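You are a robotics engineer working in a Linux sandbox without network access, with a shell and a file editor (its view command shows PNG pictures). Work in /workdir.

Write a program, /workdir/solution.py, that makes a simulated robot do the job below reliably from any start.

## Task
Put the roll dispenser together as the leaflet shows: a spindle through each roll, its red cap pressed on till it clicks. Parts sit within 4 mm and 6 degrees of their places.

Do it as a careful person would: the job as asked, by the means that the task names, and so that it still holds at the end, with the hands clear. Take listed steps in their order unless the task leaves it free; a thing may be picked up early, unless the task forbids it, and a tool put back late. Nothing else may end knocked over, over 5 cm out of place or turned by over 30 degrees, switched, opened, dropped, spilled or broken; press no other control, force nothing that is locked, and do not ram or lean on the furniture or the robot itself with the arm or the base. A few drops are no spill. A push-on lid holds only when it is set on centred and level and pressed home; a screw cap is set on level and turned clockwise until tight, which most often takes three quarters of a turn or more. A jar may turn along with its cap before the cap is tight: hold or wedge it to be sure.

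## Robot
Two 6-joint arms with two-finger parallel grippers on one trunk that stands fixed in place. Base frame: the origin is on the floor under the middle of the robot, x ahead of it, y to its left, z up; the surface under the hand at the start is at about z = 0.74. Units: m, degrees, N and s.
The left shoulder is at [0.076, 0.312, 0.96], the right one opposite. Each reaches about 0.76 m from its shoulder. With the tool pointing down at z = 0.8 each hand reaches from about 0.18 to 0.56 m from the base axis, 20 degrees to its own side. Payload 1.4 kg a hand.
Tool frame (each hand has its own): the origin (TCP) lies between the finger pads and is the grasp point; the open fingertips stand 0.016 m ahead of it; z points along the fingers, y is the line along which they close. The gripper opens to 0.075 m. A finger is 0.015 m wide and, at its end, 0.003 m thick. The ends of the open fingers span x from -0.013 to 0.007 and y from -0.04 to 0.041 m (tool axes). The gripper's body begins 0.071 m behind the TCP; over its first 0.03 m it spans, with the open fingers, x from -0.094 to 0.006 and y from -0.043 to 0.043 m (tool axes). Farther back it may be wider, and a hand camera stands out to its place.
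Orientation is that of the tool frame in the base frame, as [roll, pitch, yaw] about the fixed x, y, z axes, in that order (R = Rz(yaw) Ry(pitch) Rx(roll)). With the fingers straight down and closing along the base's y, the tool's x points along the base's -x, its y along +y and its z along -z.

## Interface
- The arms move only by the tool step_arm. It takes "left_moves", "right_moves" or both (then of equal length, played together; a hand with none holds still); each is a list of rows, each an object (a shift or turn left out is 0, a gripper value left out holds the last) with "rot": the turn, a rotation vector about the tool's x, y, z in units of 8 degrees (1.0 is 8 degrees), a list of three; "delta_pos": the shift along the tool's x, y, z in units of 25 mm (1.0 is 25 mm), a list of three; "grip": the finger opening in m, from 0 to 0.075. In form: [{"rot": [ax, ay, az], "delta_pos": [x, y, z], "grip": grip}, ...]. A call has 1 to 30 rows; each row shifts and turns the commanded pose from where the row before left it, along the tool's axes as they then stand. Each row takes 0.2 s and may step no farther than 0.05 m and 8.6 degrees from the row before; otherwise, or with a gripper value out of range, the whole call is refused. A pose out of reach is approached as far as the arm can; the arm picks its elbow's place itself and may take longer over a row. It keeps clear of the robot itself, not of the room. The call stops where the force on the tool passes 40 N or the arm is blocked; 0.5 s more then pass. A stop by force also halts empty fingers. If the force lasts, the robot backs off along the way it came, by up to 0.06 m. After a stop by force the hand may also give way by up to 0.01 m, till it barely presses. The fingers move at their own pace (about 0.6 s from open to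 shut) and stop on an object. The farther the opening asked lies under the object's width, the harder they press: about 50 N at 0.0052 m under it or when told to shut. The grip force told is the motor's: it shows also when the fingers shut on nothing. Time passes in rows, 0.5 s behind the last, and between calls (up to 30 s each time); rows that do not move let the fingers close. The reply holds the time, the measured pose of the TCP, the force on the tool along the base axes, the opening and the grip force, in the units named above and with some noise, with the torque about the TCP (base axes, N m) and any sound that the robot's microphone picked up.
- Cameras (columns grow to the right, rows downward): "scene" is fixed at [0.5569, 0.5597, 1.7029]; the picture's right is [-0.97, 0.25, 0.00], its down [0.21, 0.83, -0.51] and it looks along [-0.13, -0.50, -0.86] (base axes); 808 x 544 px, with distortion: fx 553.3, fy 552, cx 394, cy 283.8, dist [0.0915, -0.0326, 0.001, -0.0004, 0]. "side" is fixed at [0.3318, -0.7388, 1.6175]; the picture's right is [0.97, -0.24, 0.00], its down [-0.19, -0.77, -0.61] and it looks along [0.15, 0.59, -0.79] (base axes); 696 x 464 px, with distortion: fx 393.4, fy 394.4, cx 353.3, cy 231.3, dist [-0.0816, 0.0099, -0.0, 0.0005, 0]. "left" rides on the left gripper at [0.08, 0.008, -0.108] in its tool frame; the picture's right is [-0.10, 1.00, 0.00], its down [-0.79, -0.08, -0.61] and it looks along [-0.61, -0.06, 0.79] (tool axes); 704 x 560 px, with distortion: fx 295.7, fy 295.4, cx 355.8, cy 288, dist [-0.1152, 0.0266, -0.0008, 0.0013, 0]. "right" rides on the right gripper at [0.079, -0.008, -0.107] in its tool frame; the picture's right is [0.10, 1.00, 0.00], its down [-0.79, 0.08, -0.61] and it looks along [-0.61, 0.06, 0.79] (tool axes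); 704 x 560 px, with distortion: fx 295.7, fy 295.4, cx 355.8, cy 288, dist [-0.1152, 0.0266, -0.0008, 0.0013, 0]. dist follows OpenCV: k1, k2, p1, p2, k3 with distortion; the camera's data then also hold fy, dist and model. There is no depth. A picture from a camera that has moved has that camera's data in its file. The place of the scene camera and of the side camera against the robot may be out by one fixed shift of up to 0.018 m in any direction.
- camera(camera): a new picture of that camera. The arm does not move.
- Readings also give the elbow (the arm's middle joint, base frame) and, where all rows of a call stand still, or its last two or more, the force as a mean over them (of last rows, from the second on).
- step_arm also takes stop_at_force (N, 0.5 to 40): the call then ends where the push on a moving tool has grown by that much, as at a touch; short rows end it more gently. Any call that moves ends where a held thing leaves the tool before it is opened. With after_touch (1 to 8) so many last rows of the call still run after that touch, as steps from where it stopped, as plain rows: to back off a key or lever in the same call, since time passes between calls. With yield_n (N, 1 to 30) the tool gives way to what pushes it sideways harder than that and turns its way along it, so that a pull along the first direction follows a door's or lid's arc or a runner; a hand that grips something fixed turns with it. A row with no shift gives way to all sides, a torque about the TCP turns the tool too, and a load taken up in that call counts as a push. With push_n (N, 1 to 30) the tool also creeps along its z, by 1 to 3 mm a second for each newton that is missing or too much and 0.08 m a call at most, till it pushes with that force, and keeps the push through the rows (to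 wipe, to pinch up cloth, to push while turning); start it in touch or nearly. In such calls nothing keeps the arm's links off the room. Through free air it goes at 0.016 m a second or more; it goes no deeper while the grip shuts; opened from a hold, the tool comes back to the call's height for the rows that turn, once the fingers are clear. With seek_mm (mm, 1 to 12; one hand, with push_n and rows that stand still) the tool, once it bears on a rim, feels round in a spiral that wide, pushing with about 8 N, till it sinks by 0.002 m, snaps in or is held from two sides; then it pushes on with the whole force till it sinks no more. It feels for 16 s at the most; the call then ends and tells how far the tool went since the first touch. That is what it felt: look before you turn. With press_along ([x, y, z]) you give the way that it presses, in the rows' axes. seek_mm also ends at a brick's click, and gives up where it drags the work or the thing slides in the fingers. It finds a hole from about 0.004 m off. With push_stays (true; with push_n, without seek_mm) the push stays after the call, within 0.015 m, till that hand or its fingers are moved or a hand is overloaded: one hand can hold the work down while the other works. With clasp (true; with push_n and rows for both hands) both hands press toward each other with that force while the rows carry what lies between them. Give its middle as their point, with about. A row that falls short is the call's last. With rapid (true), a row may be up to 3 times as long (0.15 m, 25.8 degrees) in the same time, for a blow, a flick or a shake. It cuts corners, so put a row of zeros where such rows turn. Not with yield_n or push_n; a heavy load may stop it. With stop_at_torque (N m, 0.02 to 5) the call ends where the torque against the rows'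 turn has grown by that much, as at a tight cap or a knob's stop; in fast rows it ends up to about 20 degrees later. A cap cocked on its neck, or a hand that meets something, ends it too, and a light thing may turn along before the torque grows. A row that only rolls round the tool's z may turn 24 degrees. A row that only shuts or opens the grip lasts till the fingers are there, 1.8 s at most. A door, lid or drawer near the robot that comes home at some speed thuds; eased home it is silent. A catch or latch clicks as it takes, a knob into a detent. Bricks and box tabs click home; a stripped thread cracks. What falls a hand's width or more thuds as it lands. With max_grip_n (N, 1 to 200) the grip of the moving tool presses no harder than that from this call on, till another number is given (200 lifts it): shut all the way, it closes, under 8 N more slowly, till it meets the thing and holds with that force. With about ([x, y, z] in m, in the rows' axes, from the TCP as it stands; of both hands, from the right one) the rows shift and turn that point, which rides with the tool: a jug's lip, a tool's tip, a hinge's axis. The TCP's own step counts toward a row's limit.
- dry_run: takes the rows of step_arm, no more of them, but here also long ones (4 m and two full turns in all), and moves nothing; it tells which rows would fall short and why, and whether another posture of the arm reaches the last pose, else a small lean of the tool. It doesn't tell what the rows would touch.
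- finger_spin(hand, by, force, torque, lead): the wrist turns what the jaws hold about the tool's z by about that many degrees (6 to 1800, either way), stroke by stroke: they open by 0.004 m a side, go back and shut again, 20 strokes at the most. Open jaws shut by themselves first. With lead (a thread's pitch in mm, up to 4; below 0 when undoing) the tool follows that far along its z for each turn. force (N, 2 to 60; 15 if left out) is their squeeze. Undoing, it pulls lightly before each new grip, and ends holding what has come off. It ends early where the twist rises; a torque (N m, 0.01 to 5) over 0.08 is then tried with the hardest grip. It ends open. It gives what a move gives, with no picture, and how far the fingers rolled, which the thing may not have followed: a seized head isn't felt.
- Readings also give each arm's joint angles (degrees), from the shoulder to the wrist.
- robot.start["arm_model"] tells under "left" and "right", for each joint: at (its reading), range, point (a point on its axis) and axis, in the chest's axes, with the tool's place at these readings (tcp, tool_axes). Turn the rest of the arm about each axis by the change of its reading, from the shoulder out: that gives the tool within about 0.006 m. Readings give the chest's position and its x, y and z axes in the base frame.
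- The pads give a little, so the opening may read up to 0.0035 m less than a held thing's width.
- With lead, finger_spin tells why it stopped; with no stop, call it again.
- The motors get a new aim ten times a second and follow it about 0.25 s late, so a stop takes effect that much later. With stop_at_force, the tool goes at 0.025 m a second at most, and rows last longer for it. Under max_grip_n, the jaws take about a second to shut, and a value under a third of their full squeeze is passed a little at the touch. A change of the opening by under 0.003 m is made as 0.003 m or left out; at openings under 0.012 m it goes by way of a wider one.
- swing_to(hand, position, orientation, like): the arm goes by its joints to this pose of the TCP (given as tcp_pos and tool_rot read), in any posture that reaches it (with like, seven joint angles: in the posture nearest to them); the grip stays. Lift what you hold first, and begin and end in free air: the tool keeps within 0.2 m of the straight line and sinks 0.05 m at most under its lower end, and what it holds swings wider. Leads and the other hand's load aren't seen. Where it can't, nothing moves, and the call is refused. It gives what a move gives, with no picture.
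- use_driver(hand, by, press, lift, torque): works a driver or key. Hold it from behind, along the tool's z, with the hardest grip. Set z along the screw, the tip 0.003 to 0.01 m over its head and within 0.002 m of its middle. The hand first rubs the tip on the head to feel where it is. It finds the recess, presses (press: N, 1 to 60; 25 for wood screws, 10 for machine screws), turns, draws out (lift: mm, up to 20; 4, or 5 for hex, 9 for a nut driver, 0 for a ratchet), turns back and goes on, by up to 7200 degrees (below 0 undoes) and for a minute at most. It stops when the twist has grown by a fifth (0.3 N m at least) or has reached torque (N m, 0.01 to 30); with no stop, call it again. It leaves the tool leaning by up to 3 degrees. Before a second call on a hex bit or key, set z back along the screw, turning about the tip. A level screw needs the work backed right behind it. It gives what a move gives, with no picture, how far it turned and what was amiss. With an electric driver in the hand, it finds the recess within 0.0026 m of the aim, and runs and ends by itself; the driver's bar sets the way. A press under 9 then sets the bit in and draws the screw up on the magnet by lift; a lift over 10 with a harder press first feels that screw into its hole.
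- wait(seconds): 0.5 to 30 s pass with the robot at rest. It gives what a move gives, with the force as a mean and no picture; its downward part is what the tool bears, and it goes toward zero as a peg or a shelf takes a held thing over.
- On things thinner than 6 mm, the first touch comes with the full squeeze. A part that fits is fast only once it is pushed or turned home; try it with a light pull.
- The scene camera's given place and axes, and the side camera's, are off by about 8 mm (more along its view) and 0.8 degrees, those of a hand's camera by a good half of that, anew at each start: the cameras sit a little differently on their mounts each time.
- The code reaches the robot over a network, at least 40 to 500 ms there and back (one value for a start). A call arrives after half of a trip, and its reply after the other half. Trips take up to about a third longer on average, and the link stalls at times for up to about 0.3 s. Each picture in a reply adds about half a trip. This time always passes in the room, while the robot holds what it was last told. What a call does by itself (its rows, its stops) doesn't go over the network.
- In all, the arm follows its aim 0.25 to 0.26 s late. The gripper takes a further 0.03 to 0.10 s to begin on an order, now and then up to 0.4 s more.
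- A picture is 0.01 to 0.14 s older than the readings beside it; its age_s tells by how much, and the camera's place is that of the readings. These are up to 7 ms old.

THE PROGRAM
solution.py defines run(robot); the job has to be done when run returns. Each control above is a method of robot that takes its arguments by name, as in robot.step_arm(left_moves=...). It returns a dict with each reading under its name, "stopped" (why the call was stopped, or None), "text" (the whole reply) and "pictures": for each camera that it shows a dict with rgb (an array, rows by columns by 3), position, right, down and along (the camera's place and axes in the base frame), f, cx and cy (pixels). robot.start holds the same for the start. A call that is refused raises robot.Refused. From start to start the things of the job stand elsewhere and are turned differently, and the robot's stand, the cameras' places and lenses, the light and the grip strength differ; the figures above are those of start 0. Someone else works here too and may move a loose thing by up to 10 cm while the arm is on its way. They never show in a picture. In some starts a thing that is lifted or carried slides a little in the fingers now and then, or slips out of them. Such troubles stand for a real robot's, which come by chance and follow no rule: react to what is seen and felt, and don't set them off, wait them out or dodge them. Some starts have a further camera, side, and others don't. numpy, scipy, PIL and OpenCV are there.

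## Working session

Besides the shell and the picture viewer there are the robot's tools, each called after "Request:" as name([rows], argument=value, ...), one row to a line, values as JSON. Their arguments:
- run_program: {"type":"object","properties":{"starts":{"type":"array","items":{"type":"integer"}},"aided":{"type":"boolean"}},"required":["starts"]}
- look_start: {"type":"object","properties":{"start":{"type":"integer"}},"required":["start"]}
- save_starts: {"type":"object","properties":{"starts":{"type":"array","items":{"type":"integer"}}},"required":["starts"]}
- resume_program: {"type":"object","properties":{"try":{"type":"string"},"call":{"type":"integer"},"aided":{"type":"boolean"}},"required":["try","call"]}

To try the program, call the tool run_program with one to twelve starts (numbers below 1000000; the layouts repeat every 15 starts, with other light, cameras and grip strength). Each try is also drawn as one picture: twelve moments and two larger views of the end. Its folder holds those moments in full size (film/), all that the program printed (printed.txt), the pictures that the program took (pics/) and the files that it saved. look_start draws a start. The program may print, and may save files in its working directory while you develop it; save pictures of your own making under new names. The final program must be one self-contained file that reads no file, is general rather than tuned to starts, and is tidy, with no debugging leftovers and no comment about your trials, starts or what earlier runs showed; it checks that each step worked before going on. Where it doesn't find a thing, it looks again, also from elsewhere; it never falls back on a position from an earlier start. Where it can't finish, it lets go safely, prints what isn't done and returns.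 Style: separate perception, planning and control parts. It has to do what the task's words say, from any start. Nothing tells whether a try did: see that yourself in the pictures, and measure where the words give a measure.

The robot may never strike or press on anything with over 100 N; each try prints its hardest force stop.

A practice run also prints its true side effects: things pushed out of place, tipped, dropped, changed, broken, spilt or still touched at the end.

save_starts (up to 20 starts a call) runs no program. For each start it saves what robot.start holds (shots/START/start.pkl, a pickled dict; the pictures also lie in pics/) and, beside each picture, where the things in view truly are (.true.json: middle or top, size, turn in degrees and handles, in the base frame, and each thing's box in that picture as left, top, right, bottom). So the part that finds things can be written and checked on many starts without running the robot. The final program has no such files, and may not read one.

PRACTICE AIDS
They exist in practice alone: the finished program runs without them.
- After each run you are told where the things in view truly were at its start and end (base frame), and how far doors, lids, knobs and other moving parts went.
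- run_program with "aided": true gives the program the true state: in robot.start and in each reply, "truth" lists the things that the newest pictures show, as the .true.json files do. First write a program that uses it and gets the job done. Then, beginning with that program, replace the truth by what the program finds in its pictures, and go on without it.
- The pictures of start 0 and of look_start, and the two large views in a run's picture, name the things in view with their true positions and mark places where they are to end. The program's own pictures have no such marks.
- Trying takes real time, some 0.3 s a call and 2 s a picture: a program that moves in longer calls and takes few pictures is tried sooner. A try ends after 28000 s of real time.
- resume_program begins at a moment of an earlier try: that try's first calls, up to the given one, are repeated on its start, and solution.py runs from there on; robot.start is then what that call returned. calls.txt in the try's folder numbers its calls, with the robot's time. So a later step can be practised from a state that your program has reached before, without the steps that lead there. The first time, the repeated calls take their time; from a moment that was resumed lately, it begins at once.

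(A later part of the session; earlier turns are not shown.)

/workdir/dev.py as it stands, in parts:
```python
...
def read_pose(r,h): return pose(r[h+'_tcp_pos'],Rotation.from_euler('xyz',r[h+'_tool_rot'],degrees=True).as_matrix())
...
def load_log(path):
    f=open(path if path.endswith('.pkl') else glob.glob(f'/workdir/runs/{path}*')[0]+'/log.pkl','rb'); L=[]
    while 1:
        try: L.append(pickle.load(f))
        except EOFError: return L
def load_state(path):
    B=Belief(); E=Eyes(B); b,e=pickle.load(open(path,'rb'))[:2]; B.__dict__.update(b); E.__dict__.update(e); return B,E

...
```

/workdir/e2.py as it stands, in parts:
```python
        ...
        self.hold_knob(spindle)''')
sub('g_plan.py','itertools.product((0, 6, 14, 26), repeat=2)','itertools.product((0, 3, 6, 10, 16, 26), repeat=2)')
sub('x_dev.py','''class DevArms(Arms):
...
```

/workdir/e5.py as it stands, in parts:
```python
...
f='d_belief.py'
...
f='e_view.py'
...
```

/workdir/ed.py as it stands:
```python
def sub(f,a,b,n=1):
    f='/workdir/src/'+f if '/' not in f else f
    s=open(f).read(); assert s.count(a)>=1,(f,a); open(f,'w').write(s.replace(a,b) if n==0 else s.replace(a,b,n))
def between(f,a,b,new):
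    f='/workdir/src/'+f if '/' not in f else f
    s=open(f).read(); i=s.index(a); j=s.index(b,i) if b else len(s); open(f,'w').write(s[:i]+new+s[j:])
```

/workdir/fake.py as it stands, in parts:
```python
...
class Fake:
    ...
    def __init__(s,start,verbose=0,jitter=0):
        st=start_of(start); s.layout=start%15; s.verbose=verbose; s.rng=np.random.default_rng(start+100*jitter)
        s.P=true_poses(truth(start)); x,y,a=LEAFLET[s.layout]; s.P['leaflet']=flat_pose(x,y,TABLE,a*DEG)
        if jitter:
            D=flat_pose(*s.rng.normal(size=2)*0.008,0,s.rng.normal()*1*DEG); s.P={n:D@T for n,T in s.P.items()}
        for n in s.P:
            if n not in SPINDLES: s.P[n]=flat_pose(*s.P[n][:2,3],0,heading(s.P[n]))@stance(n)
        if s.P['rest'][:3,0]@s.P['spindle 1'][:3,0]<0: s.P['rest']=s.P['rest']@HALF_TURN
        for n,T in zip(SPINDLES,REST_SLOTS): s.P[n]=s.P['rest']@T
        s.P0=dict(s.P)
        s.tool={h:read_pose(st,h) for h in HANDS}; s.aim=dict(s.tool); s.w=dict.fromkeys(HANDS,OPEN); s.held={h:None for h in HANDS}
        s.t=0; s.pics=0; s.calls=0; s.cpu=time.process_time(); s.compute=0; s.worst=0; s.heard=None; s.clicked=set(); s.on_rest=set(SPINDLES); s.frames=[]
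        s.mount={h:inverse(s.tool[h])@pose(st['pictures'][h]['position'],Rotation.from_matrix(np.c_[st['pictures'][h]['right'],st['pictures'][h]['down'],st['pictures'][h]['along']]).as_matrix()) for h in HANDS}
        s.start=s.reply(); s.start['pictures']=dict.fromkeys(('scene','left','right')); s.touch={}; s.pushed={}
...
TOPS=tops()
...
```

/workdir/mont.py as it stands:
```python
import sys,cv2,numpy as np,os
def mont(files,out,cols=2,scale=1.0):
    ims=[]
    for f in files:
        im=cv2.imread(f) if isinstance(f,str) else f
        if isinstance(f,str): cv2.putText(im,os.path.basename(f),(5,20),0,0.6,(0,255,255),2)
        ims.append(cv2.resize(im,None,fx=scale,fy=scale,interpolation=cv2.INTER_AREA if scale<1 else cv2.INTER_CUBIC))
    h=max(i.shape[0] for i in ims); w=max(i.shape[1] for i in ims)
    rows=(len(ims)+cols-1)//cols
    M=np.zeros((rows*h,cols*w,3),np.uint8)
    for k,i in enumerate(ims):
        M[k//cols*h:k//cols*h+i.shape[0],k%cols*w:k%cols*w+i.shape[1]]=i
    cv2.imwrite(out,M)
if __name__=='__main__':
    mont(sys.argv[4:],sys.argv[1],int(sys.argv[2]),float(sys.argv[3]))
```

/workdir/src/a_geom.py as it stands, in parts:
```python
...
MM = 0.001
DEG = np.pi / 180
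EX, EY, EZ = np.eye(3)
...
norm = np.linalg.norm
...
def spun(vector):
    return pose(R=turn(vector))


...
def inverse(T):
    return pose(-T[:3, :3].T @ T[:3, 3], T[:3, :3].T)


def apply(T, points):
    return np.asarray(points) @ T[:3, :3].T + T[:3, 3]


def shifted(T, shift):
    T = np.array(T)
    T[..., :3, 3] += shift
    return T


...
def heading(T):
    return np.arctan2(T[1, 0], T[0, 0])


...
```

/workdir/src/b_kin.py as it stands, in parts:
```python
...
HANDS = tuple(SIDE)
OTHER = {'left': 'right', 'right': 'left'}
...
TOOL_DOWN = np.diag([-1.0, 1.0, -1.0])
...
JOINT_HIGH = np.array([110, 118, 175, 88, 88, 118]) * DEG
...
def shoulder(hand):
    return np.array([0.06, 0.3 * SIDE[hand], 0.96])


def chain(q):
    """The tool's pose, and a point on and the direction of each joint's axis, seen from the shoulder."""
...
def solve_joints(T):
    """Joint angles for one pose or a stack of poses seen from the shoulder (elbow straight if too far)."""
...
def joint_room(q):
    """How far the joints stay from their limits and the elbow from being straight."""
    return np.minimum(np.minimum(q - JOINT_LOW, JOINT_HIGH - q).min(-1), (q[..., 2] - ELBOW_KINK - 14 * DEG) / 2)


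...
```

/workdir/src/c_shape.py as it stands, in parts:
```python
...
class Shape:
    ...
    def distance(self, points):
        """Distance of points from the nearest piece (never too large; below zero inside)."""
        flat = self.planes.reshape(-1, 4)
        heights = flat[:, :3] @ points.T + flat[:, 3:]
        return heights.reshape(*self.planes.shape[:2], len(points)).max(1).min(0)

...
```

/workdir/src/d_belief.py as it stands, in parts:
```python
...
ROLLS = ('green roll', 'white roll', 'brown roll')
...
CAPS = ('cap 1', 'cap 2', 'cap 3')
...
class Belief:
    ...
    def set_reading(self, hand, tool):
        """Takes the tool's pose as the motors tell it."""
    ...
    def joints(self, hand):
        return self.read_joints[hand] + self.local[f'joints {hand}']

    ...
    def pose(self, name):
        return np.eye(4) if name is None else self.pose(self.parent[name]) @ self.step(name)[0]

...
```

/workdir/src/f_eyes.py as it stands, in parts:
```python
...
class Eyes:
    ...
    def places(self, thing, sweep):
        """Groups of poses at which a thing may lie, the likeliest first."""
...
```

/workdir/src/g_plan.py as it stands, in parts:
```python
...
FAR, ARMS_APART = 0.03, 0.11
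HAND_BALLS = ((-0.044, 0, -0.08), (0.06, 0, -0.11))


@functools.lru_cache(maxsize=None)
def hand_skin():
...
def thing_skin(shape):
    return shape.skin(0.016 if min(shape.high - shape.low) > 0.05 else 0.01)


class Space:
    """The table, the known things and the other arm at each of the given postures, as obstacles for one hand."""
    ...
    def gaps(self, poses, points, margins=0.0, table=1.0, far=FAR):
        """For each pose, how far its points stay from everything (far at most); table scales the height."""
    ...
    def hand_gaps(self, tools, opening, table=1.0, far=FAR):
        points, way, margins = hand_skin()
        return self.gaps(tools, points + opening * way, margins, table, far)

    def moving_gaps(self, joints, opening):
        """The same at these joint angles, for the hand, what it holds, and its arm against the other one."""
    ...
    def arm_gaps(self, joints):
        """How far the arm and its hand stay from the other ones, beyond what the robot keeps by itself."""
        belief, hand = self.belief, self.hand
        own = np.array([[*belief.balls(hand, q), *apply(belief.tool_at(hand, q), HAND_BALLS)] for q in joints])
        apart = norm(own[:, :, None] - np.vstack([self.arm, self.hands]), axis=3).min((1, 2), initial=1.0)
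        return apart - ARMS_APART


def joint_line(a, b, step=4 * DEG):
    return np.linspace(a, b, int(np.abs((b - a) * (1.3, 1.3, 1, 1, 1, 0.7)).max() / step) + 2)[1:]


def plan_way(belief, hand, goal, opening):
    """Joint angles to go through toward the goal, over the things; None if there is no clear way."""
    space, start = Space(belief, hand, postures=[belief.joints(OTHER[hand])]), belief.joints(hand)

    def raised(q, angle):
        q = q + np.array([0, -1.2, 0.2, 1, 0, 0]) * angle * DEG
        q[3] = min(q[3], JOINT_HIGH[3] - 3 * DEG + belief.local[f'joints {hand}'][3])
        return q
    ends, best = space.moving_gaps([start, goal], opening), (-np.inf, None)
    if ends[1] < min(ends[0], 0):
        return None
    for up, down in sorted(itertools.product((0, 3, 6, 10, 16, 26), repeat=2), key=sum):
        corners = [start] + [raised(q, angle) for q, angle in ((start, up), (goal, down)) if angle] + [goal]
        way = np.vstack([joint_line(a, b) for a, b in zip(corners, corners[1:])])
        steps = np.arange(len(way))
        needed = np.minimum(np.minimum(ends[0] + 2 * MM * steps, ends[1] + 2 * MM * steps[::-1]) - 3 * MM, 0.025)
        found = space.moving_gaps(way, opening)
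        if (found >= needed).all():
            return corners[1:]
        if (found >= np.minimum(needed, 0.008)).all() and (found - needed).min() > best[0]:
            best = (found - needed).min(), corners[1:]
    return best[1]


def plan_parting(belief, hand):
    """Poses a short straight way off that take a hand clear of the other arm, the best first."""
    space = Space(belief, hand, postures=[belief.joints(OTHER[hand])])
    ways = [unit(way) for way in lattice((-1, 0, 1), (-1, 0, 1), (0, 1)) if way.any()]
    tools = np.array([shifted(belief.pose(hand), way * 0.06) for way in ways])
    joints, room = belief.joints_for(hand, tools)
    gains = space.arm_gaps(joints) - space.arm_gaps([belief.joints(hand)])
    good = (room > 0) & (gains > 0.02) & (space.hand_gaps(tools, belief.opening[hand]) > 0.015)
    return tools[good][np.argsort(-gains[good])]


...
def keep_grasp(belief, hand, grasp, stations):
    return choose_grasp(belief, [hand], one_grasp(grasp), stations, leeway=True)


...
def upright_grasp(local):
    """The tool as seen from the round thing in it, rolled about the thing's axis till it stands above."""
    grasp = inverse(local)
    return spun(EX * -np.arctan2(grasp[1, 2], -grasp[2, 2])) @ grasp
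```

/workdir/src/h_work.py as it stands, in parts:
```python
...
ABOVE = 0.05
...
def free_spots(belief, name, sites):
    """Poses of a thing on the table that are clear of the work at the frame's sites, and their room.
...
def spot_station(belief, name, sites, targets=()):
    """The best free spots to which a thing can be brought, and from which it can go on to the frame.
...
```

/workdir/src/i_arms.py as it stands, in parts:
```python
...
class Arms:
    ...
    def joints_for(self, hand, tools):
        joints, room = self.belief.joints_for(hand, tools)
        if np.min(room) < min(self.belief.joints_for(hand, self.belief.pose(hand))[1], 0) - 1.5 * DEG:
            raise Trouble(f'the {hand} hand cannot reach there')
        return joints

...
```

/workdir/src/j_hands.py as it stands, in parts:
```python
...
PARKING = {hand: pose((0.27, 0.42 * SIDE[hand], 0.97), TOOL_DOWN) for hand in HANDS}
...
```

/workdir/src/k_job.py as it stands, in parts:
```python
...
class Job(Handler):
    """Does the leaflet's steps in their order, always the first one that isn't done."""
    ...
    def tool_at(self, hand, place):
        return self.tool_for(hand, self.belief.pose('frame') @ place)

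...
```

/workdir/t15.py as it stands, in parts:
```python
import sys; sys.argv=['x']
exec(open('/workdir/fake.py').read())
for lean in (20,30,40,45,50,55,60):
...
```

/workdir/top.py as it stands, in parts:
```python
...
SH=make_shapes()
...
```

```bash
cd /workdir; cat > t118.py <<'E'
exec(open('dev.py').read())
B,E=load_state('runs/045_start1219/pre24.pkl')
L=load_log('045_start1219')
r=L[22][2]; print(L[22][0], r['right_tcp_pos'])
B.set_reading('right',read_pose(r,'right'))
print(B.table_top, B.parent['green roll'])
n='green roll'
for sites in ([B.pose('frame')],):
    spots,gap=free_spots(B,n,sites); print(len(spots),(gap>0.024).sum())
    t=time.process_time(); st=spot_station(B,n,sites); print(len(st.places),time.process_time()-t)
    ch=keep_grasp(B,'right',upright_grasp(B.local[n]),[st]); print(ch and (ch.cost,st.places[ch.picks[0],0][:3,3],heading(st.places[ch.picks[0],0])/DEG))
    for T,g in zip(spots,gap):
        if heading(T)>=-1e-3 and heading(T)<3.1: print((T[:2,3]/MM).round(),round(heading(T)/DEG),round(g/MM),end=' | ')
    if ch:
        tool=st.places[ch.picks[0],1]@upright_grasp(B.local[n])
        print(plan_way(B,'right',B.joints_for('right',tool)[0],B.opening['right']))
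E
python3 t118.py
```

```text
step_arm [0.2499, -0.2026, 0.824]
(array([ 0.12, -0.88]), array([0.94, 0.32])) right
174 174
1225 1.743756408
(np.float64(0.039310113099869884), array([ 0.28, -0.21,  0.76]), np.float64(-90.00000000000001))
[ 250. -330.] 90 31 | [ 250. -300.] 90 48 | [ 250. -270.] 90 48 | [ 250. -240.] 90 48 | [ 250. -210.] 90 48 | [ 250. -180.] 90 48 | [ 250. -150.] 90 48 | [ 250. -120.] 90 48 | [250. -90.] 90 48 | [250. -60.] 90 48 | [250. -30.] 90 48 | [250.   0.] 90 43 | [250.  30.] 90 34 | [250.  60.] 90 34 | [250.  90.] 90 34 | [250. 120.] 90 35 | [250. 150.] 90 35 | [ 280. -450.] 120 27 | [ 280. -420.] 120 28 | [ 280. -390.] 120 28 | [ 280. -360.] 90 24 | [ 280. -360.] 120 25 | [ 280. -330.] 90 44 | [ 280. -300.] 90 63 | [ 280. -270.] 60 24 | [ 280. -270.] 90 65 | [ 280. -240.] 60 26 | [ 280. -240.] 90 66 | [ 280. -210.] 60 27 | [ 280. -210.] 90 68 | [ 280. -180.] 60 28 | [ 280. -180.] 90 69 | [ 280. -150.] 60 28 | [ 280. -150.] 90 71 | [ 280. -120.] 60 28 | [ 280. -120.] 90 72 | [280. -90.] 60 28 | [280. -90.] 90 74 | [280. -90.] 120 24 | [280. -60.] 60 28 | [280. -60.] 90 60 | [280. -60.] 120 26 | [280. -30.] 60 28 | [280. -30.] 90 35 | [280. -30.] 120 27 | [280.   0.] 120 28 | [280.  30.] 120 28 | [280.  60.] 120 28 | [ 310. -480.] 120 37 | [ 310. -450.] 120 40 | [ 310. -420.] 120 32 | [ 310. -390.] 90 33 | [ 310. -360.] 90 32 | [ 310. -330.] 90 32 | [ 310. -300.] 90 33 | [ 310. -270.] 90 35 | [ 310. -240.] 90 36 | [ 310. -210.] 90 38 | [ 310. -180.] 90 39 | [ 310. -150.] 90 41 | [ 310. -120.] 60 28 | [ 310. -120.] 90 42 | [310. -90.] 60 37 | [310. -90.] 90 44 | [310. -60.] 60 50 | [310. -60.] 90 45 | [310. -30.] 60 49 | [310.  30.] 120 25 | [340. -60.] 30 38 | [340. -60.] 60 32 | [340. -30.] 0 24 | [340. -30.] 30 37 | [340. -30.] 60 44 | [340. -30.]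 150 29 | [340.   0.] 30 37 | [340.   0.] 60 44 | [340.   0.] 150 38 | [340.  30.] 30 36 | [340.  30.] 60 29 | [340.  30.] 150 37 | [370. -30.] 60 26 | [370.   0.] 60 39 | [400.  30.] 90 24 | [520. 240.] 0 29 | [550. 240.] 0 50 | [580. 210.] 150 27 | [580. 240.] 0 52 | None<string>:42: DeprecationWarning: Pickle, copy, and deepcopy support will be removed from itertools in Python 3.14.
```

```bash
cd /workdir; cat >> t118.py <<'E'
goal=B.joints_for('right',tool)[0]; sp=Space(B,'right',postures=[B.joints('left')])
print(); print(B.joints('right')/DEG, goal/DEG, sp.moving_gaps([B.joints('right'),goal],B.opening['right'])*1000)
print(tool, B.pose('right'))
tools=np.array([B.tool_at('right',q) for q in (B.joints('right'),goal)])
print(sp.hand_gaps(tools,B.opening['right'])*1000, sp.gaps(tools@B.local[n],thing_skin(B.shapes[n]))*1000, sp.arm_gaps([B.joints('right'),goal]))
print(B.pose(n), st.places[ch.picks[0],1])
E
python3 t118.py 2>&1 | tail -22 | cut -c1-200
```

```text
(array([ 0.12, -0.88]), array([0.94, 0.32])) right
174 174
1225 1.638485822
(np.float64(0.039310113099869884), array([ 0.28, -0.21,  0.76]), np.float64(-90.00000000000001))
[ 250. -330.] 90 31 | [ 250. -300.] 90 48 | [ 250. -270.] 90 48 | [ 250. -240.] 90 48 | [ 250. -210.] 90 48 | [ 250. -180.] 90 48 | [ 250. -150.] 90 48 | [ 250. -120.] 90 48 | [250. -90.] 90 48 | [250

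[ 33.79   5.94 136.32  37.94   0.04  50.04] [  11.33    4.57  140.52   35.42    0.01 -101.36] [30. 30.]
[[ 0.    1.    0.    0.28]
 [ 1.   -0.    0.   -0.21]
 [ 0.    0.   -1.    0.82]
 [ 0.    0.    0.    1.  ]] [[-0.11 -0.99  0.01  0.25]
 [-0.99  0.11  0.   -0.21]
 [-0.   -0.01 -1.    0.83]
 [ 0.    0.    0.    1.  ]]
[30. 30.] [30. 30.] [0.39 0.39]
[[ 0.11 -0.99 -0.01  0.25]
 [ 0.99  0.11 -0.   -0.21]
 [ 0.   -0.01  1.    0.82]
 [ 0.    0.    0.    1.  ]] [[-0.    1.    0.    0.28]
 [-1.   -0.    0.   -0.21]
 [ 0.    0.    1.    0.81]
 [ 0.    0.    0.    1.  ]]
```

```bash
cd /workdir; grep -l "no clear way" runs/0[34]*/printed.txt; grep -h "TROUBLE" runs/04*/trace.txt runs/03[5-9]*/trace.txt | cut -c1-200 | sed "s/'attempt', 'method', //" | sort | uniq -c | sort -rn | head -40; cat runs/044_start1210/printed.txt; grep -n "def mount_shape" -A14 src/c_shape.py; sed -n 1,81p src/b_kin.py
```

```text
runs/044_start1210/printed.txt
      7 TROUBLE Trouble('the spindle 3 does not stand out far enough for its cap') ['fit_cap', 'hold_knob']
      6 TROUBLE Trouble('the white roll is nowhere to be seen') ['attempt', 'find']
      6 TROUBLE Trouble('the spindle 1 is nowhere to be seen') ['fit_spindle', 'choose_part', 'unfitted', 'find']
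      5 TROUBLE Trouble('the right hand did not get hold of the spindle 3') ['adjust', 'refit_spindle', 'take', 'close_in']
      5 TROUBLE Trouble('the guide bar lay on its side') ['fit_bar']
      4 TROUBLE Trouble('the white roll is no longer in the left hand') ['seat_roll', 'fetch', 'lift', 'line', 'play', 'play', 'check_loads']
      3 TROUBLE Trouble('the white roll is no longer in the left hand') ['seat_roll', 'line_up', 'go', 'travel', 'play', 'play', 'check_loads']
      3 TROUBLE Trouble('the frame cannot be slid to its site') ['place_frame']
      3 TROUBLE Trouble('the bar is no longer in the right hand') ['fit_bar', 'line_up', 'go', 'travel', 'play', 'play', 'check_loads']
      3 TROUBLE Crowded('the right hand was kept short') ['attempt', 'park', 'retire', 'travel']
      3 TROUBLE Crowded('the left hand was kept short') ['attempt', 'park', 'retire', 'travel']
      3 TROUBLE Crowded('the left hand was kept short') ['adjust', 'take', 'approach', 'go', 'park', 'retire', 'travel']
      2 TROUBLE Trouble('the spindle does not go through its roll') ['fit_spindle', 'thread']
      2 TROUBLE Trouble('the spindle 1 is not at its place yet') ['adjust']
      2 TROUBLE Trouble('the guide bar does not go onto its pegs') ['fit_bar']
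      2 TROUBLE Trouble('the green roll is no longer in the left hand') ['place_frame', 'shift', 'carry', 'lift', 'line', 'play', 'play', 'check_loads']
      2     if self.troubles > MOST_TROUBLES: raise Enough(str(trouble))
      1 TROUBLE Trouble('the white roll is not at its place yet') ['adjust']
      1 TROUBLE Trouble('the white roll is no longer in the right hand') ['seat_roll', 'fetch', 'lift', 'line', 'play', 'play', 'check_loads']
      1 TROUBLE Trouble('the white roll is no longer in the left hand') ['seat_roll', 'fetch', 'shift', 'carry', 'lift', 'line', 'play', 'play', 'check_loads']
      1 TROUBLE Trouble('the white roll does not go down into its cradle') ['seat_roll']
      1 TROUBLE Trouble('the spindle 1 does not line up with the frame') ['fit_spindle', 'thread', 'aim_spindle', 'line_up']
      1 TROUBLE Trouble('the right hand did not get hold of the spindle 3') ['adjust', 'take', 'close_in']
      1 TROUBLE Trouble('the right hand did not get hold of the bar') ['fit_bar', 'fetch', 'take', 'close_in']
      1 TROUBLE Trouble('the rest is nowhere to be seen') ['attempt', 'begin', 'need', 'find']
      1 TROUBLE Trouble('the left hand finds no place to watch from') ['fit_spindle', 'thread', 'aim_spindle']
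      1 TROUBLE Trouble('the green roll is no longer in the right hand') ['seat_roll', 'fetch', 'lift', 'line', 'play', 'play', 'check_loads']
      1 TROUBLE Trouble('the green roll is no longer in the right hand') ['place_frame', 'shift', 'lift', 'line', 'play', 'play', 'check_loads']
      1 TROUBLE Trouble('the green roll is no longer in the right hand') ['place_frame', 'shift', 'carry', 'lay_down', 'go', 'travel', 'play', 'play', 'check_loads']
      1 TROUBLE Trouble('the green roll is no longer in the left hand') ['seat_roll', 'line_up', 'go', 'travel', 'play', 'play', 'check_loads']
      1 TROUBLE Trouble('the green roll is no longer in the left hand') ['seat_roll', 'fetch', 'lift', 'line', 'play', 'play', 'check_loads']
      1 TROUBLE Trouble('the green roll is no longer in the left hand') ['place_frame', 'shift', 'carry', 'lay_down', 'go', 'travel', 'play', 'play', 'check_loads']
      1 TROUBLE Trouble('the brown roll is no longer in the left hand') ['seat_roll', 'line_up', 'go', 'travel', 'play', 'play', 'check_loads']
      1 TROUBLE Trouble('the brown roll is no longer in the left hand') ['seat_roll', 'fetch', 'lift', 'line', 'play', 'play', 'check_loads']
      1 TROUBLE Trouble('the bar is no longer in the left hand') ['fit_bar', 'fetch', 'lift', 'line', 'play', 'play', 'check_loads']
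      1 TROUBLE Trouble('a move was stopped in row 4 (right hand): the force on the tool passed its limit at 49 N (the readings are from after the stop); the commanded pose is now the measured one') ['attempt
      1 TROUBLE Trouble('a move was stopped in row 3 (left hand): the force on the tool passed its limit at 41 N (the readings are from after the stop); the commanded pose is now the measured one') ['attempt'
      1 TROUBLE Trouble('a move was stopped in row 3 (left hand): the force on the tool passed its limit at 40 N (the readings are from after the stop); the commanded pose is now the measured one') ['attempt'
      1 TROUBLE Trouble('a move was stopped in row 2 (right hand): the force on the tool passed its limit at 53 N (the readings are from after the stop); the commanded pose is now the measured one') ['attempt
      1 TROUBLE Trouble('a move was stopped in row 2 (right hand): the force on the tool passed its limit at 46 N (the readings are from after the stop); the commanded pose is now the measured one') ['attempt
Setback: the left hand has no clear way
The dispenser is put together.
251:def mount_shape():
252-    """The robot's platform, with its pole and the arms' feet, in the base frame."""
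253-    shape = Shape().bulk(lattice((-80, 170), (-440, 440), (800, 860)))
254-    for x, y, top in ((60, 300, 1000), (60, -300, 1000), (-25, 0, 1700)):
255-        shape.bulk(lattice((x - 38, x + 38), (y - 38, y + 38), (860, top)))
256-    return shape.done()
257-
258-
259-FINGER_FRONT = [(6.1, 23.0, -48), (6.1, 14.6, -28), (5.3, 7.6, -9), (6, 4.9, 4), (6, 2.7, 16), (6, 0, 16)]
260-FINGER_BACK = [(-5.4, 0, 16), (-21.8, 0.15, -3), (-40.5, 1.6, -23)]
261-
262-
263-@functools.lru_cache(maxsize=None)
264-def gripper_shape(opening):
265-    """The hand in the tool frame with its camera as the last piece; opening in whole mm."""
# ======================================================================================
# Kinematics
# ======================================================================================
SIDE = {'left': 1.0, 'right': -1.0}
HANDS = tuple(SIDE)
OTHER = {'left': 'right', 'right': 'left'}
SHOULDER_OFFSET, UPPER_ARM, FOREARM, WRIST_DROP = 0.02, 0.264, (0.245, 0.06), 0.074
ELBOW_KINK = np.arctan2(FOREARM[1], FOREARM[0])
WRIST_IN_TOOL = np.array([-0.044, 0.0, -0.1663])
TOOL_DOWN = np.diag([-1.0, 1.0, -1.0])
JOINT_LOW = np.array([-110, -60, 2, -88, -88, -118]) * DEG
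JOINT_HIGH = np.array([110, 118, 175, 88, 88, 118]) * DEG
JOINT_STIFFNESS = np.array([200.0, 200.0, 200.0, 11.0, 11.0, 11.0])
ARM_RADIUS, OPEN = 0.045, 0.075


def shoulder(hand):
    return np.array([0.06, 0.3 * SIDE[hand], 0.96])


def chain(q):
    """The tool's pose, and a point on and the direction of each joint's axis, seen from the shoulder."""
    R = turn(EZ * q[0])
    pitch_axis = R[:, 1]
    points = [np.zeros(3), R[:, 0] * SHOULDER_OFFSET]
    R = R @ turn(EY * q[1])
    points.append(points[-1] + R[:, 2] * UPPER_ARM)
    R = R @ turn(EY * (q[2] - np.pi / 2))
    points.append(points[-1] + R[:, 0] * FOREARM[0] + R[:, 2] * FOREARM[1])
    R = R @ turn(EY * (q[3] - np.pi / 2))
    wrist, yaw_axis = points[-1] - R[:, 2] * WRIST_DROP, R[:, 0]
    R = R @ turn(EX * q[4])
    roll_axis = R[:, 2]
    R = R @ turn(EZ * q[5]) @ TOOL_DOWN
    axes = [EZ, pitch_axis, pitch_axis, pitch_axis, yaw_axis, roll_axis]
    return pose(wrist - R @ WRIST_IN_TOOL, R), np.array(points + [wrist, wrist]), np.array(axes)


def solve_joints(T):
    """Joint angles for one pose or a stack of poses seen from the shoulder (elbow straight if too far)."""
    R = T[..., :3, :3]
    w = T[..., :3, 3] + R @ WRIST_IN_TOOL
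    q1 = np.arctan2(w[..., 1], w[..., 0])
    out = np.stack([np.cos(q1), np.sin(q1), 0 * q1], -1)
    up = -R[..., :, 2]
    q5 = np.arcsin(np.clip(-(up * np.cross(EZ, out)).sum(-1), -1, 1))
    lean = np.arctan2((up * out).sum(-1), up[..., 2])
    yaw_axis = out * np.cos(lean)[..., None] - EZ * np.sin(lean)[..., None]
    q6 = np.arctan2((-R[..., :, 0] * np.cross(up, yaw_axis)).sum(-1), (-R[..., :, 0] * yaw_axis).sum(-1))
    r = np.hypot(w[..., 0], w[..., 1]) - SHOULDER_OFFSET + WRIST_DROP * np.sin(lean)
    z = w[..., 2] + WRIST_DROP * np.cos(lean)
    fore = np.hypot(*FOREARM)
    bend = np.arccos(np.clip((r * r + z * z - UPPER_ARM ** 2 - fore ** 2) / (2 * UPPER_ARM * fore), -1, 1))
    q2 = np.arctan2(r, z) - np.arctan2(fore * np.sin(bend), UPPER_ARM + fore * np.cos(bend))
    q3 = bend + ELBOW_KINK
    return np.stack([q1, q2, q3, lean + np.pi - q2 - q3, q5, q6], -1)


def joint_room(q):
    """How far the joints stay from their limits and the elbow from being straight."""
    return np.minimum(np.minimum(q - JOINT_LOW, JOINT_HIGH - q).min(-1), (q[..., 2] - ELBOW_KINK - 14 * DEG) / 2)


def mount_gap(tools):
    """Roughly how far the hand stays, at each of the poses, from the platform and the arms' feet."""
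    corners = np.array([(104, 0, -116), (0, 45, -85), (0, -45, -85), (-94, 45, -85), (-94, -45, -85), (-44, 0, -166)])
    x, y, z = np.moveaxis(tools[..., :3, :3] @ corners.T * MM + tools[..., :3, 3:], -2, 0)
    gaps = np.maximum(np.minimum(np.maximum(x - 0.17, z - 0.86), x - 0.11), np.abs(y) - 0.44)
    return (gaps - (0, 0, 0, 0, 0, 0.04)).min(-1)


def arm_balls(points):
    """Centres of balls that cover an arm down to its wrist."""
    return np.vstack([np.linspace(a, b, count) for a, b, count in zip(points[1:], points[2:], (6, 6, 3))])


def tool_turn(azimuth=0.0, lean=0.0, spin=0.0):
    """Fingers down, spun about their axis, then leant outward along the given azimuth."""
    return turn(EZ * azimuth) @ turn(EY * -lean) @ turn(EZ * spin) @ TOOL_DOWN
```

```bash
cd /workdir; cat > t119.py <<'E'
exec(open('dev.py').read())
for r,z in ((0.34,0.93),(0.36,0.95),(0.38,0.95),(0.33,0.97)):
    q=solve_joints(shifted(pose((0.06+r,-0.3,z),TOOL_DOWN),-shoulder('right'))); print(r,z,q/DEG,joint_room(q)/DEG)
print(solve_joints(shifted(PARKING['right'],-shoulder('right')))/DEG)
E
python3 t119.py; cut -c1-30 runs/044_start1210/calls.txt | awk '{d=$2-p; p=$2; printf "%s:%s%.1f ", $1, substr($4,1,1), d} END {print ""}' | cut -c1-3600
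```

```text
0.34 0.93 [ 0.   25.42 84.74 69.84 -0.    0.  ] 18.164983965669755
0.36 0.95 [ 0.   29.94 73.47 76.59 -0.    0.  ] 11.412428366802937
0.38 0.95 [ 0.   35.2  65.25 79.55 -0.    0.  ] 8.44799706300277
0.33 0.97 [ 0.   22.69 79.54 77.77 -0.    0.  ] 10.230137205179537
[-25.29   1.96 104.88  73.16  -0.    25.29]
1:s11.8 2:s3.6 3:c0.2 4:c1.0 5:s2.3 6:c0.2 7:s3.1 8:c0.2 9:s2.2 10:c0.2 11:s3.9 12:s2.1 13:c0.2 14:s4.0 15:c0.2 16:c1.1 17:s8.7 18:c0.2 19:s2.3 20:s1.4 21:s1.1 22:s1.4 23:s6.7 24:s1.1 25:s1.1 26:s0.9 27:s0.9 28:s1.4 29:s1.2 30:s1.1 31:s1.7 32:c0.2 33:s3.0 34:c0.1 35:s2.0 36:s1.3 37:s1.9 38:s1.8 39:s4.3 40:c0.2 41:s1.8 42:s0.9 43:s1.3 44:s1.1 45:s1.2 46:s1.1 47:s1.7 48:c0.2 49:s7.6 50:c0.2 51:s2.0 52:s1.5 53:s0.9 54:s2.1 55:s1.7 56:s9.7 57:c0.2 58:s2.2 59:s1.1 60:s1.9 61:s1.7 62:c0.3 63:s6.4 64:c0.2 65:s2.0 66:s1.3 67:s1.9 68:s1.9 69:s5.9 70:c0.2 71:s1.8 72:s1.1 73:s1.1 74:s1.1 75:s1.7 76:c0.2 77:s3.3 78:c0.2 79:s2.1 80:s1.3 81:s0.9 82:s1.9 83:s1.7 84:s5.4 85:c0.2 86:s1.7 87:s1.3 88:s1.1 89:s1.1 90:s2.3 91:s1.7 92:c0.2 93:s3.7 94:c0.2 95:s2.1 96:s1.3 97:s0.9 98:s0.9 99:s0.9 100:s1.1 101:s1.7 102:s4.0 103:s1.1 104:c0.2 105:s1.9 106:s1.0 107:s1.8 108:c0.2 109:s1.8 110:s1.5 111:s0.9 112:s1.5 113:s1.3 114:s1.3 115:s1.3 116:s1.5 117:s1.7 118:s2.0 119:s1.1 120:s1.5 121:s1.3 122:s1.7 123:s1.1 124:s1.7 125:c0.2 126:s3.7 127:c0.2 128:s2.1 129:s1.3 130:s1.1 131:s1.7 132:s2.0 133:s1.3 134:c0.2 135:s1.9 136:s2.5 137:c0.2 138:s2.0 139:s0.9 140:s0.9 141:s1.7 142:s0.9 143:s0.9 144:s1.5 145:s1.3 146:s1.1 147:s1.3 148:s1.5 149:s1.9 150:s1.9 151:s0.9 152:s1.7 153:s1.3 154:s1.9 155:s1.1 156:s1.7 157:c0.3 158:s3.9 159:c0.2 160:s2.1 161:s1.4 162:s1.1 163:s1.7 164:s3.1 165:s1.3 166:c0.2 167:s2.0 168:s0.9 169:s0.9 170:s2.3 171:c0.2 172:s2.0 173:s1.5 174:s0.9 175:s0.9 176:s1.5 177:s1.3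 178:s1.5 179:s1.3 180:s1.5 181:s1.7 182:s2.1 183:s1.7 184:s1.4 185:s1.9 186:s1.1 187:s1.8 188:c0.2 189:s5.7 190:s2.5 191:c0.2 192:s2.2 193:s1.4 194:s0.9 195:s0.9 196:s1.5 197:s1.1 198:s1.1 199:s1.7 200:c0.2 201:s6.4 202:c0.2 203:s2.3 204:s1.3 205:s1.7 206:s0.9 207:s1.1 208:s1.7 209:c0.2 210:s7.4 211:c0.2 212:s1.6 213:s0.9 214:s1.3 215:s0.9 216:s1.6 217:s1.7 218:s4.6 219:c0.2 220:s2.4 221:s1.4 222:s0.9 223:s1.3 224:s2.2 225:s1.5 226:c0.2 227:s1.9 228:s0.9 229:s1.0 230:s0.9 231:s1.7 232:s1.1 233:s1.1 234:s1.1 235:s1.1 236:s1.2 237:s1.1 238:s1.1 239:s1.1 240:s2.3 241:s1.1 242:s1.5 243:s0.9 244:s1.7 245:c0.2 246:s4.2 247:c0.2 248:s1.6 249:s1.4 250:s1.1 251:s1.7 252:s4.9 253:s2.5 254:c0.2 255:s2.6 256:s1.1 257:s2.0 258:s1.7 259:c0.2 260:s4.5 261:c0.2 262:s2.4 263:s0.9 264:s1.3 265:s1.1 266:s1.7 267:s2.6 268:s4.5 269:c0.2 270:s2.4 271:s0.9 272:s1.3 273:s0.9 274:s1.1 275:s0.9 276:s1.3 277:c0.2 278:s2.0 279:s0.9 280:s1.7 281:s1.1 282:s1.1 283:s1.1 284:s1.1 285:s1.1 286:s0.9 287:s2.2 288:s1.1 289:s1.5 290:s1.1 291:s1.8 292:c0.2 293:s4.8 294:c0.2 295:s1.6 296:s0.9 297:s1.5 298:s1.1 299:s1.7 300:s5.1 301:s3.5 302:c0.2 303:s2.6 304:s1.3 305:s1.1 306:s1.7 307:c0.2 308:s4.6 309:c0.2 310:s2.5 311:s1.3 312:s1.1 313:s1.7 314:s2.8 315:s4.7 316:c0.2 317:s2.8 318:s1.4 319:s1.1 320:s0.9 321:s1.3 322:c0.2 323:s1.9 324:s0.9 325:s0.9 326:s1.1 327:s1.7 328:s1.1 329:s1.1 330:s1.2 331:s1.1 332:s0.9 333:s2.0 334:s1.1 335:s1.7 336:s1.1 337:s1.8 338:c0.2 339:s5.8 340:c0.1 341:s1.9 342:s1.3 343:s0.9 344:s1.1 345:s1.8 346:s5.4 347:c0.2 348:s2.5 349:s1.3 350:s0.9 351:s1.7 352:c0.2 353:s4.8 354:s5.6 355:c0.2 356:s1.7 357:s1.3 358:s1.5 359:s1.8 360:s2.7 361:s0.9 362:s5.8 363:c0.2 364:s2.9 365:s1.1 366:s1.5 367:s1.8 368:c0.1 369:s5.1 370:c0.2 371:c1.0 372:s4.3 373:c0.2 374:s2.6 375:s1.3 376:s0.9 377:s1.1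 378:s1.7 379:s5.8 380:c0.2 381:s2.0 382:s0.9 383:s1.3 384:c0.2 385:s2.0 386:s0.9 387:s0.9 388:s1.2 389:s1.1 390:s1.1 391:s1.1 392:c0.2 393:s3.0 394:s1.7 395:c0.2 396:s2.8 397:c0.2 398:s3.5 399:c0.2 400:c1.0 401:s1.7 402:s0.9 
```

```bash
cd /workdir; python3 - <<'E'
from ed import *
between('g_plan.py','def plan_way(belief','def plan_parting','''def plan_way(belief, hand, goal, opening):
    """Joint angles to go through toward the goal, over the things; None if there is no clear way.

    Where the hand has no room to turn on the direct way, it reaches out into the open for that.
    """
    space, start = Space(belief, hand, postures=[belief.joints(OTHER[hand])]), belief.joints(hand)

    def raised(q, angle):
        q = q + np.array([0, -1.2, 0.2, 1, 0, 0]) * angle * DEG
        q[3] = min(q[3], JOINT_HIGH[3] - 3 * DEG + belief.local[f'joints {hand}'][3])
        return [q] if angle else []
    ends, best = space.moving_gaps([start, goal], opening), (-np.inf, None)
    if ends[1] < min(ends[0], 0):
        return None
    outstretched = [np.r_[q[0], REACHING_OUT, q[5]] for q in (start, goal)]
    for detour, angles in (([], (0, 3, 6, 10, 16, 26)), (outstretched, (0, 6, 16))):
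        for up, down in sorted(itertools.product(angles, repeat=2), key=sum):
            corners = [start, *raised(start, up), *detour, *raised(goal, down), goal]
            way = np.vstack([joint_line(a, b) for a, b in zip(corners, corners[1:])])
            steps = 2 * MM * np.arange(len(way))
            needed = np.minimum(np.minimum(ends[0] + steps, ends[1] + steps[::-1]) - 3 * MM, 0.025)
            found = space.moving_gaps(way, opening)
            if (found >= needed).all():
                return corners[1:]
            if (found >= np.minimum(needed, 0.008)).all() and (found - needed).min() > best[0]:
                best = (found - needed).min(), corners[1:]
        if best[1]:
            break
    return best[1]


''')
sub('g_plan.py','''HAND_BALLS = ((-0.044, 0, -0.08), (0.06, 0, -0.11))
''','''HAND_BALLS = ((-0.044, 0, -0.08), (0.06, 0, -0.11))
# The middle joints' angles that put the hand high over the table and well clear of the robot's platform.
REACHING_OUT = np.array([30, 74, 76, 0]) * DEG
''')
E
python3 t118.py 2>&1 | grep -o "| \[array.*\|| None.*" | cut -c1-600
cat > t120.py <<'E'
exec(open('dev.py').read())
# random carrying problems: how often is there no way, with and without the detour
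import glob
rng=np.random.default_rng(0)
B,E=load_state('runs/045_start1219/pre24.pkl'); n='green roll'
g=upright_grasp(B.local[n]); spots,gap=free_spots(B,n,[B.pose('frame')])
tools=shifted(spots,EZ*ABOVE)@g; q,room=B.joints_for('right',tools); ok=room>2*DEG; tools,q=tools[ok],q[ok]
res=Counter(); T=[]
for _ in range(60):
    a,b=rng.choice(len(q),2,replace=False)
    qq=q[a]-B.local['joints right']; B.set_reading('right',shifted(chain(qq)[0],shoulder('right')))
    t=time.process_time(); w=plan_way(B,'right',q[b],0.044); T.append(time.process_time()-t)
    res['none' if w is None else 'detour' if any(np.allclose(c[1:5],REACHING_OUT) for c in w) else 'direct']+=1
print(res,max(T))
E
python3 t120.py 2>&1 | tail -1
```

```text
| [array([0.59, 0.52, 1.29, 1.33, 0.  , 0.87]), array([ 0.2 ,  0.52,  1.29,  1.33,  0.  , -1.77]), array([ 0.2 ,  0.08,  2.45,  0.62,  0.  , -1.77])]
Counter({'direct': 53, 'detour': 7}) 1.0465103229999997
```

```bash
cd /workdir; sed -n 60,140p fake.py | cut -c1-260; cat top.py | cut -c1-200 | head -30
```

```text
                    for name in ('bar',*ROLLS):
                        tip=apply(s.tool[h],EZ*.014); d=SH[name].distance(apply(inverse(s.P[name]),tip[None]))[0]
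                        if d<0.012 and abs((s.tool[h]-before)[2,3])<1*MM: s.P[name]=shifted(s.P[name],(s.tool[h]-before)[:3,3]*(1,1,0))
                if k==n-1 or s.job.arms.push[h] is s.pushed.get(h): s.check(h)
        s.pushed=dict(s.job.arms.push)
        if s.held['left'] and s.held['left'][0] in CAPS and norm(s.job.arms.push['left'].force)>(10,30)[len(s.clicked)==1] and s.held['left'][0] not in s.clicked:
            s.clicked.add(s.held['left'][0]); s.heard='snap'
        return s.reply()
    def check(s,h):
        pts,way,_=hand_skin(); W=apply(s.tool[h],pts+s.w[h]*way); load=s.held[h] and s.held[h][0]
        where=[f.name for f in traceback.extract_stack() if f.name.startswith(('fit_','seat_','place_','shift','hook','begin','inspect','recover'))]
        def note(a,b,d):
            if d<0: key=(where[-1] if where else '',a,b); s.touch[key]=min(s.touch.get(key,0),round(float(d)/MM,1))
        note(h,'table',W[:,2].min()-TABLE)
        for n,T in s.P.items():
            if n!=load and norm(T[:3,3]-s.tool[h][:3,3])<0.45: note(h,n,near(SH[n],apply(inverse(T),W)))
        o=OTHER[h]; note(h,o,near(gripper_shape(round(s.w[o]/MM)),apply(inverse(s.tool[o]),W))-0.005)
        if load:
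            L=apply(s.P[load],thing_skin(SH[load]))
            for n,T in s.P.items():
                if n!=load and not(load in SPINDLES+CAPS and where[-1] in('fit_spindle','fit_cap') and (n in ROLLS and load in SPINDLES or load in CAPS and n in SPINDLES or load in SPINDLES and n in CAPS)) and norm(T[:3,3]-s.P[load][:3,3])<0.45: note(load,n,ne
    def grip(s,h,g):
        if g>=s.w[h]:
            if s.held[h]:
                name=s.held[h][0]; T=s.P[name]; s.held[h]=None; F=inverse(s.P['frame'])@T
                if name!='frame' and max(abs(F[:2,3]))<0.15 and (max(abs(F[:2,3]))<0.105 or name in CAPS):
                    if name in ROLLS or name=='bar': F[2,3]=AXIS_HEIGHT if name in ROLLS else BAR_SEAT[2,3]
                    if name in CAPS: F[0,3]=CAP_HOME
                    s.P[name]=s.P['frame']@levelled(F)
                else: s.P[name]=flat_pose(*T[:2,3],0,heading(T))@stance(name)
                s.frames.append(topview(s.P,'%d %s %s'%(s.layout,h,name),300))
                if s.verbose: print('   %5.0f %s let go %s at'%(s.t,h,name),(s.P[name][:3,3]/MM).round(),round(heading(s.P[name])/DEG),'lean %.0f'%(np.arccos(min(1,-s.tool[h][2,2]))/DEG))
            s.w[h]=g; return
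        s.w[h]=g
        if g==0:
            s.t+=1
            for name,T in s.P.items():
                if name in HOLDS and SH[name].distance(apply(inverse(T),apply(s.tool[h],[(0,0,.006),(0,0,.012),(-.006,0,.006)]))).min()<0.001 and (name!='frame' or not any(norm(s.P[r][:3,3]-T[:3,3])<.1 for r in ROLLS)):
                    s.w[h]=HOLDS[name].width; s.held[h]=(name,inverse(s.tool[h])@T)
                    if s.verbose: print('   %5.0f %s took %s'%(s.t,h,name),'lean %.0f'%(np.arccos(min(1,-s.tool[h][2,2]))/DEG))
                    break
class FakeEyes:
    def __init__(s,B,R): s.B,s.R=B,R
    def see(s,name,picture,tool=None,wanted=(),choosy=False):
        B,R=s.B,s.R; seen=set(); R.t+=1.2
        if name in HANDS: B.put('camera '+name,name,R.mount[name],spread(1,.1))
        else: B.table_top=TOPS[R.layout]
        for n in THINGS:
            T=R.P[n]
            if name in HANDS:
                p=apply(inverse(R.tool[name]@R.mount[name])@T,SH[n].patches[0][0])
                if ((p[:,2]>0.03)&(abs(p[:,0])<1.3*p[:,2])&(abs(p[:,1])<p[:,2])).mean()<0.3: continue
            par=B.parent.get(n,'rest' if n in R.on_rest and B.knows('rest') else None)
            if not B.knows(par): continue
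            B.put(n,par,inverse(B.pose(par))@T,spread(.5,.1)); seen.add(n)
            if n in CAPS: B.mouth_votes[n]+=0.35
        return seen
TOPS=tops()
def trial(start,verbose=0,jitter=0):
    R=Fake(start,verbose,jitter); J=Job(R); R.job=J; J.eyes=FakeEyes(J.belief,R)
    try: J.run()
    except Exception: traceback.print_exc(limit=-4)
    print('== %d: t %.0f calls %d pics %d compute %.0f (worst %.1f) real~%.0f min'%(start,R.t,R.calls,R.pics,R.compute,R.worst,(2.3*R.t+3*R.pics+120)/60),'frame',(R.P['frame'][:2,3]/MM).round(),round(heading(R.P['frame'])/DEG),'takes',len(R.frames),R.touch or 
    return R,J
if len(_argv)>1 and _argv[0].endswith('fake.py'):
    v=int(_argv[1]); ims=[]
    for a in _argv[2:]:
        R,J=trial(int(a.split('.')[0]),v,int((a+'.0').split('.')[1])); ims+=R.frames if len(_argv)==3 else R.frames[-1:]
    if ims: mont(ims,'/workdir/v/a.png',4,1.0)
exec(open('dev.py').read())
LEAF={}
def true_poses(TR):
    P={}; used={}
    for t in TR:
        names=KIND.get(t['name'])
        if not names: continue
        n=names[used.get(t['name'],0)]; used[t['name']]=used.get(t['name'],0)+1
        c=np.array(t['centre']); yaw=t['yaw']-(90 if n in SPINDLES+CAPS else 0)
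        if n in('frame','rest'): c[2]=t['foot_top_z'][0]
        P[n]=flat_pose(*c,yaw*DEG)
    return P
SH=make_shapes()
COL={'frame':(230,230,230),'rest':(60,120,170),'green roll':(0,170,0),'white roll':(255,255,255),'brown roll':(40,90,160),'bar':(130,130,130),'leaflet':(200,220,220)}
def topview(P,title='',S=420,extra=()):
    im=np.full((int(.85*S),int(1.5*S),3),(120,90,60),np.uint8)
    px=lambda p:np.c_[(0.75-p[:,1])*S,(0.88-p[:,0])*S].astype(np.int32)
    for h in HANDS:
        c=px(shoulder(h)[None])[0].tolist()
        for r in (.48,.6): cv2.circle(im,c,int(r*S),(160,130,100),1)
    items=[(n,SH[n],T) for n,T in sorted(P.items(),key=lambda kv:(kv[0] not in('frame','rest'),kv[0] not in SPINDLES))]+list(extra)
    for n,sh,T in items:
        for k,c in enumerate(sh.corners):
            col=COL.get(n,(0,0,220) if n in CAPS else (170,170,170) if k==0 else (20,20,20))
            h=cv2.convexHull(px(apply(T,c))); cv2.fillConvexPoly(im,h,col); cv2.polylines(im,[h],True,(60,60,60),1)
        if n=='frame': cv2.arrowedLine(im,*px(apply(T,[(0,-.09,0),(.1,-.09,0)])).tolist(),(0,0,255),2)
        if n in CAPS: cv2.line(im,*px(apply(T,[(0,0,0),(.03,0,0)])).tolist(),(0,255,255),1)
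    cv2.putText(im,title,(5,20),0,.7,(0,255,255),2)
    return im
if __name__=='__main__':
```

```bash
cd /workdir; python3 - <<'E'
from ed import *
sub('/workdir/fake.py',"        s.P0=dict(s.P)\n","""        if jitter>=100:
            names=[n for n in (*ROLLS,*CAPS,'bar')]; lo,hi=TOPS[s.layout]
            for n in s.rng.permutation(names)[:s.rng.integers(1,8)]:
                for _ in range(40):
                    a=s.rng.uniform(0,7); d=s.rng.uniform(0.03,0.1)*np.array([np.cos(a),np.sin(a),0])
                    T=shifted(s.P[n],d)@spun(EZ*s.rng.uniform(-35,35)*DEG); pts=apply(T,thing_skin(SH[n]))
                    if (pts[:,:2]<np.maximum(lo+0.03,(0.2,-1))).any() or (pts[:,:2]>hi-0.03).any() or min(norm(T[:2,3]-shoulder(h)[:2]) for h in HANDS)>0.66: continue
                    if all(SH[o].distance(apply(inverse(s.P[o]),pts)).min()>0.02 for o in s.P if o!=n): s.P[n]=T; break
        s.P0=dict(s.P)
""")
sub('/workdir/fake.py',"def trial(start","""def _attempt(work,*a):
    try: work(*a); return True
    except Exception as e:
        print('Setback:',repr(e),[f.name for f in traceback.extract_tb(e.__traceback__)][1:]); return False
Job.attempt=staticmethod(_attempt)
def trial(start""")
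E
cat > scr.sh <<'E'
#!/bin/bash
# usage: scr.sh first last   (scrambled layouts)
A=""; Bq=""
for j in $(seq $1 $2); do for s in 0 2 4 6 8 10 12; do A="$A $s.$j"; done; for s in 1 3 5 7 9 11 13 14; do Bq="$Bq $s.$j"; done; done
(python3 -u fake.py 0 $A > s0.txt 2>&1) & python3 -u fake.py 0 $Bq > s1.txt 2>&1; wait
E
chmod +x scr.sh; sed -i "s/print('== %d: t/print('== %d.%d: t/; s/%(start,R.t,R.calls/%(start,jitter,R.t,R.calls/" fake.py; timeout 570 ./scr.sh 100 102; grep -c "put together" s0.txt s1.txt; grep -hv "put together" s0.txt s1.txt | grep -v "^==" | cut -c1-220 | sort | uniq -c | sort -rn; grep -h "^==" s0.txt s1.txt | grep "{" | cut -c1-300
```

```text
s0.txt:21
s1.txt:24
== 2.100: t 487 calls 254 pics 48 compute 12 (worst 6.9) real~23 min frame [395.  40.] -84 takes 14 {('fit_bar', 'bar', 'frame'): -0.9}
== 6.100: t 578 calls 291 pics 56 compute 17 (worst 5.5) real~27 min frame [470. 260.] -102 takes 16 {('hook', 'right', 'bar'): -0.5}
== 6.102: t 575 calls 289 pics 56 compute 19 (worst 6.4) real~27 min frame [485. 280.] -108 takes 16 {('hook', 'right', 'bar'): -0.3}
== 3.100: t 538 calls 275 pics 53 compute 14 (worst 5.1) real~25 min frame [350. 140.] -84 takes 15 {('fit_bar', 'bar', 'frame'): -0.2}
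== 13.100: t 501 calls 266 pics 51 compute 11 (worst 4.9) real~24 min frame [395. 100.] -72 takes 15 {('fit_bar', 'bar', 'frame'): -0.7}
== 3.101: t 507 calls 266 pics 51 compute 11 (worst 5.3) real~24 min frame [350. 140.] -84 takes 15 {('fit_bar', 'bar', 'frame'): -0.2}
== 5.101: t 506 calls 266 pics 50 compute 16 (worst 9.2) real~24 min frame [ 350. -180.] -78 takes 15 {('fit_bar', 'bar', 'frame'): -0.9}
== 13.101: t 496 calls 265 pics 51 compute 12 (worst 5.1) real~24 min frame [395. 100.] -78 takes 15 {('shift', 'right', 'table'): -0.2}
== 14.101: t 548 calls 283 pics 53 compute 18 (worst 8.1) real~26 min frame [ 350. -160.] -72 takes 16 {('fit_bar', 'bar', 'frame'): -0.1}
== 11.102: t 540 calls 279 pics 54 compute 18 (worst 8.3) real~25 min frame [ 350. -180.] -108 takes 16 {('shift', 'right', 'table'): -0.2}
== 14.102: t 566 calls 296 pics 57 compute 18 (worst 8.2) real~27 min frame [ 350. -160.] -72 takes 17 {('fit_bar', 'bar', 'frame'): -0.7}
```

```bash
cd /workdir; ./scr.sh 103 110; grep -c "put together" s0.txt s1.txt; grep -hv "put together" s0.txt s1.txt | grep -v "^==" | cut -c1-220 | sort | uniq -c | sort -rn; grep -h "^==" s0.txt s1.txt | grep "{" | grep -v "{('fit_bar', 'bar', 'frame'): -0..}" | sed 's/ t .*takes//' | cut -c1-200
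```

```text
Still running in the background as job /tmp/bash_jobs.1000/86a4c7e56664 (pid 8640).
```

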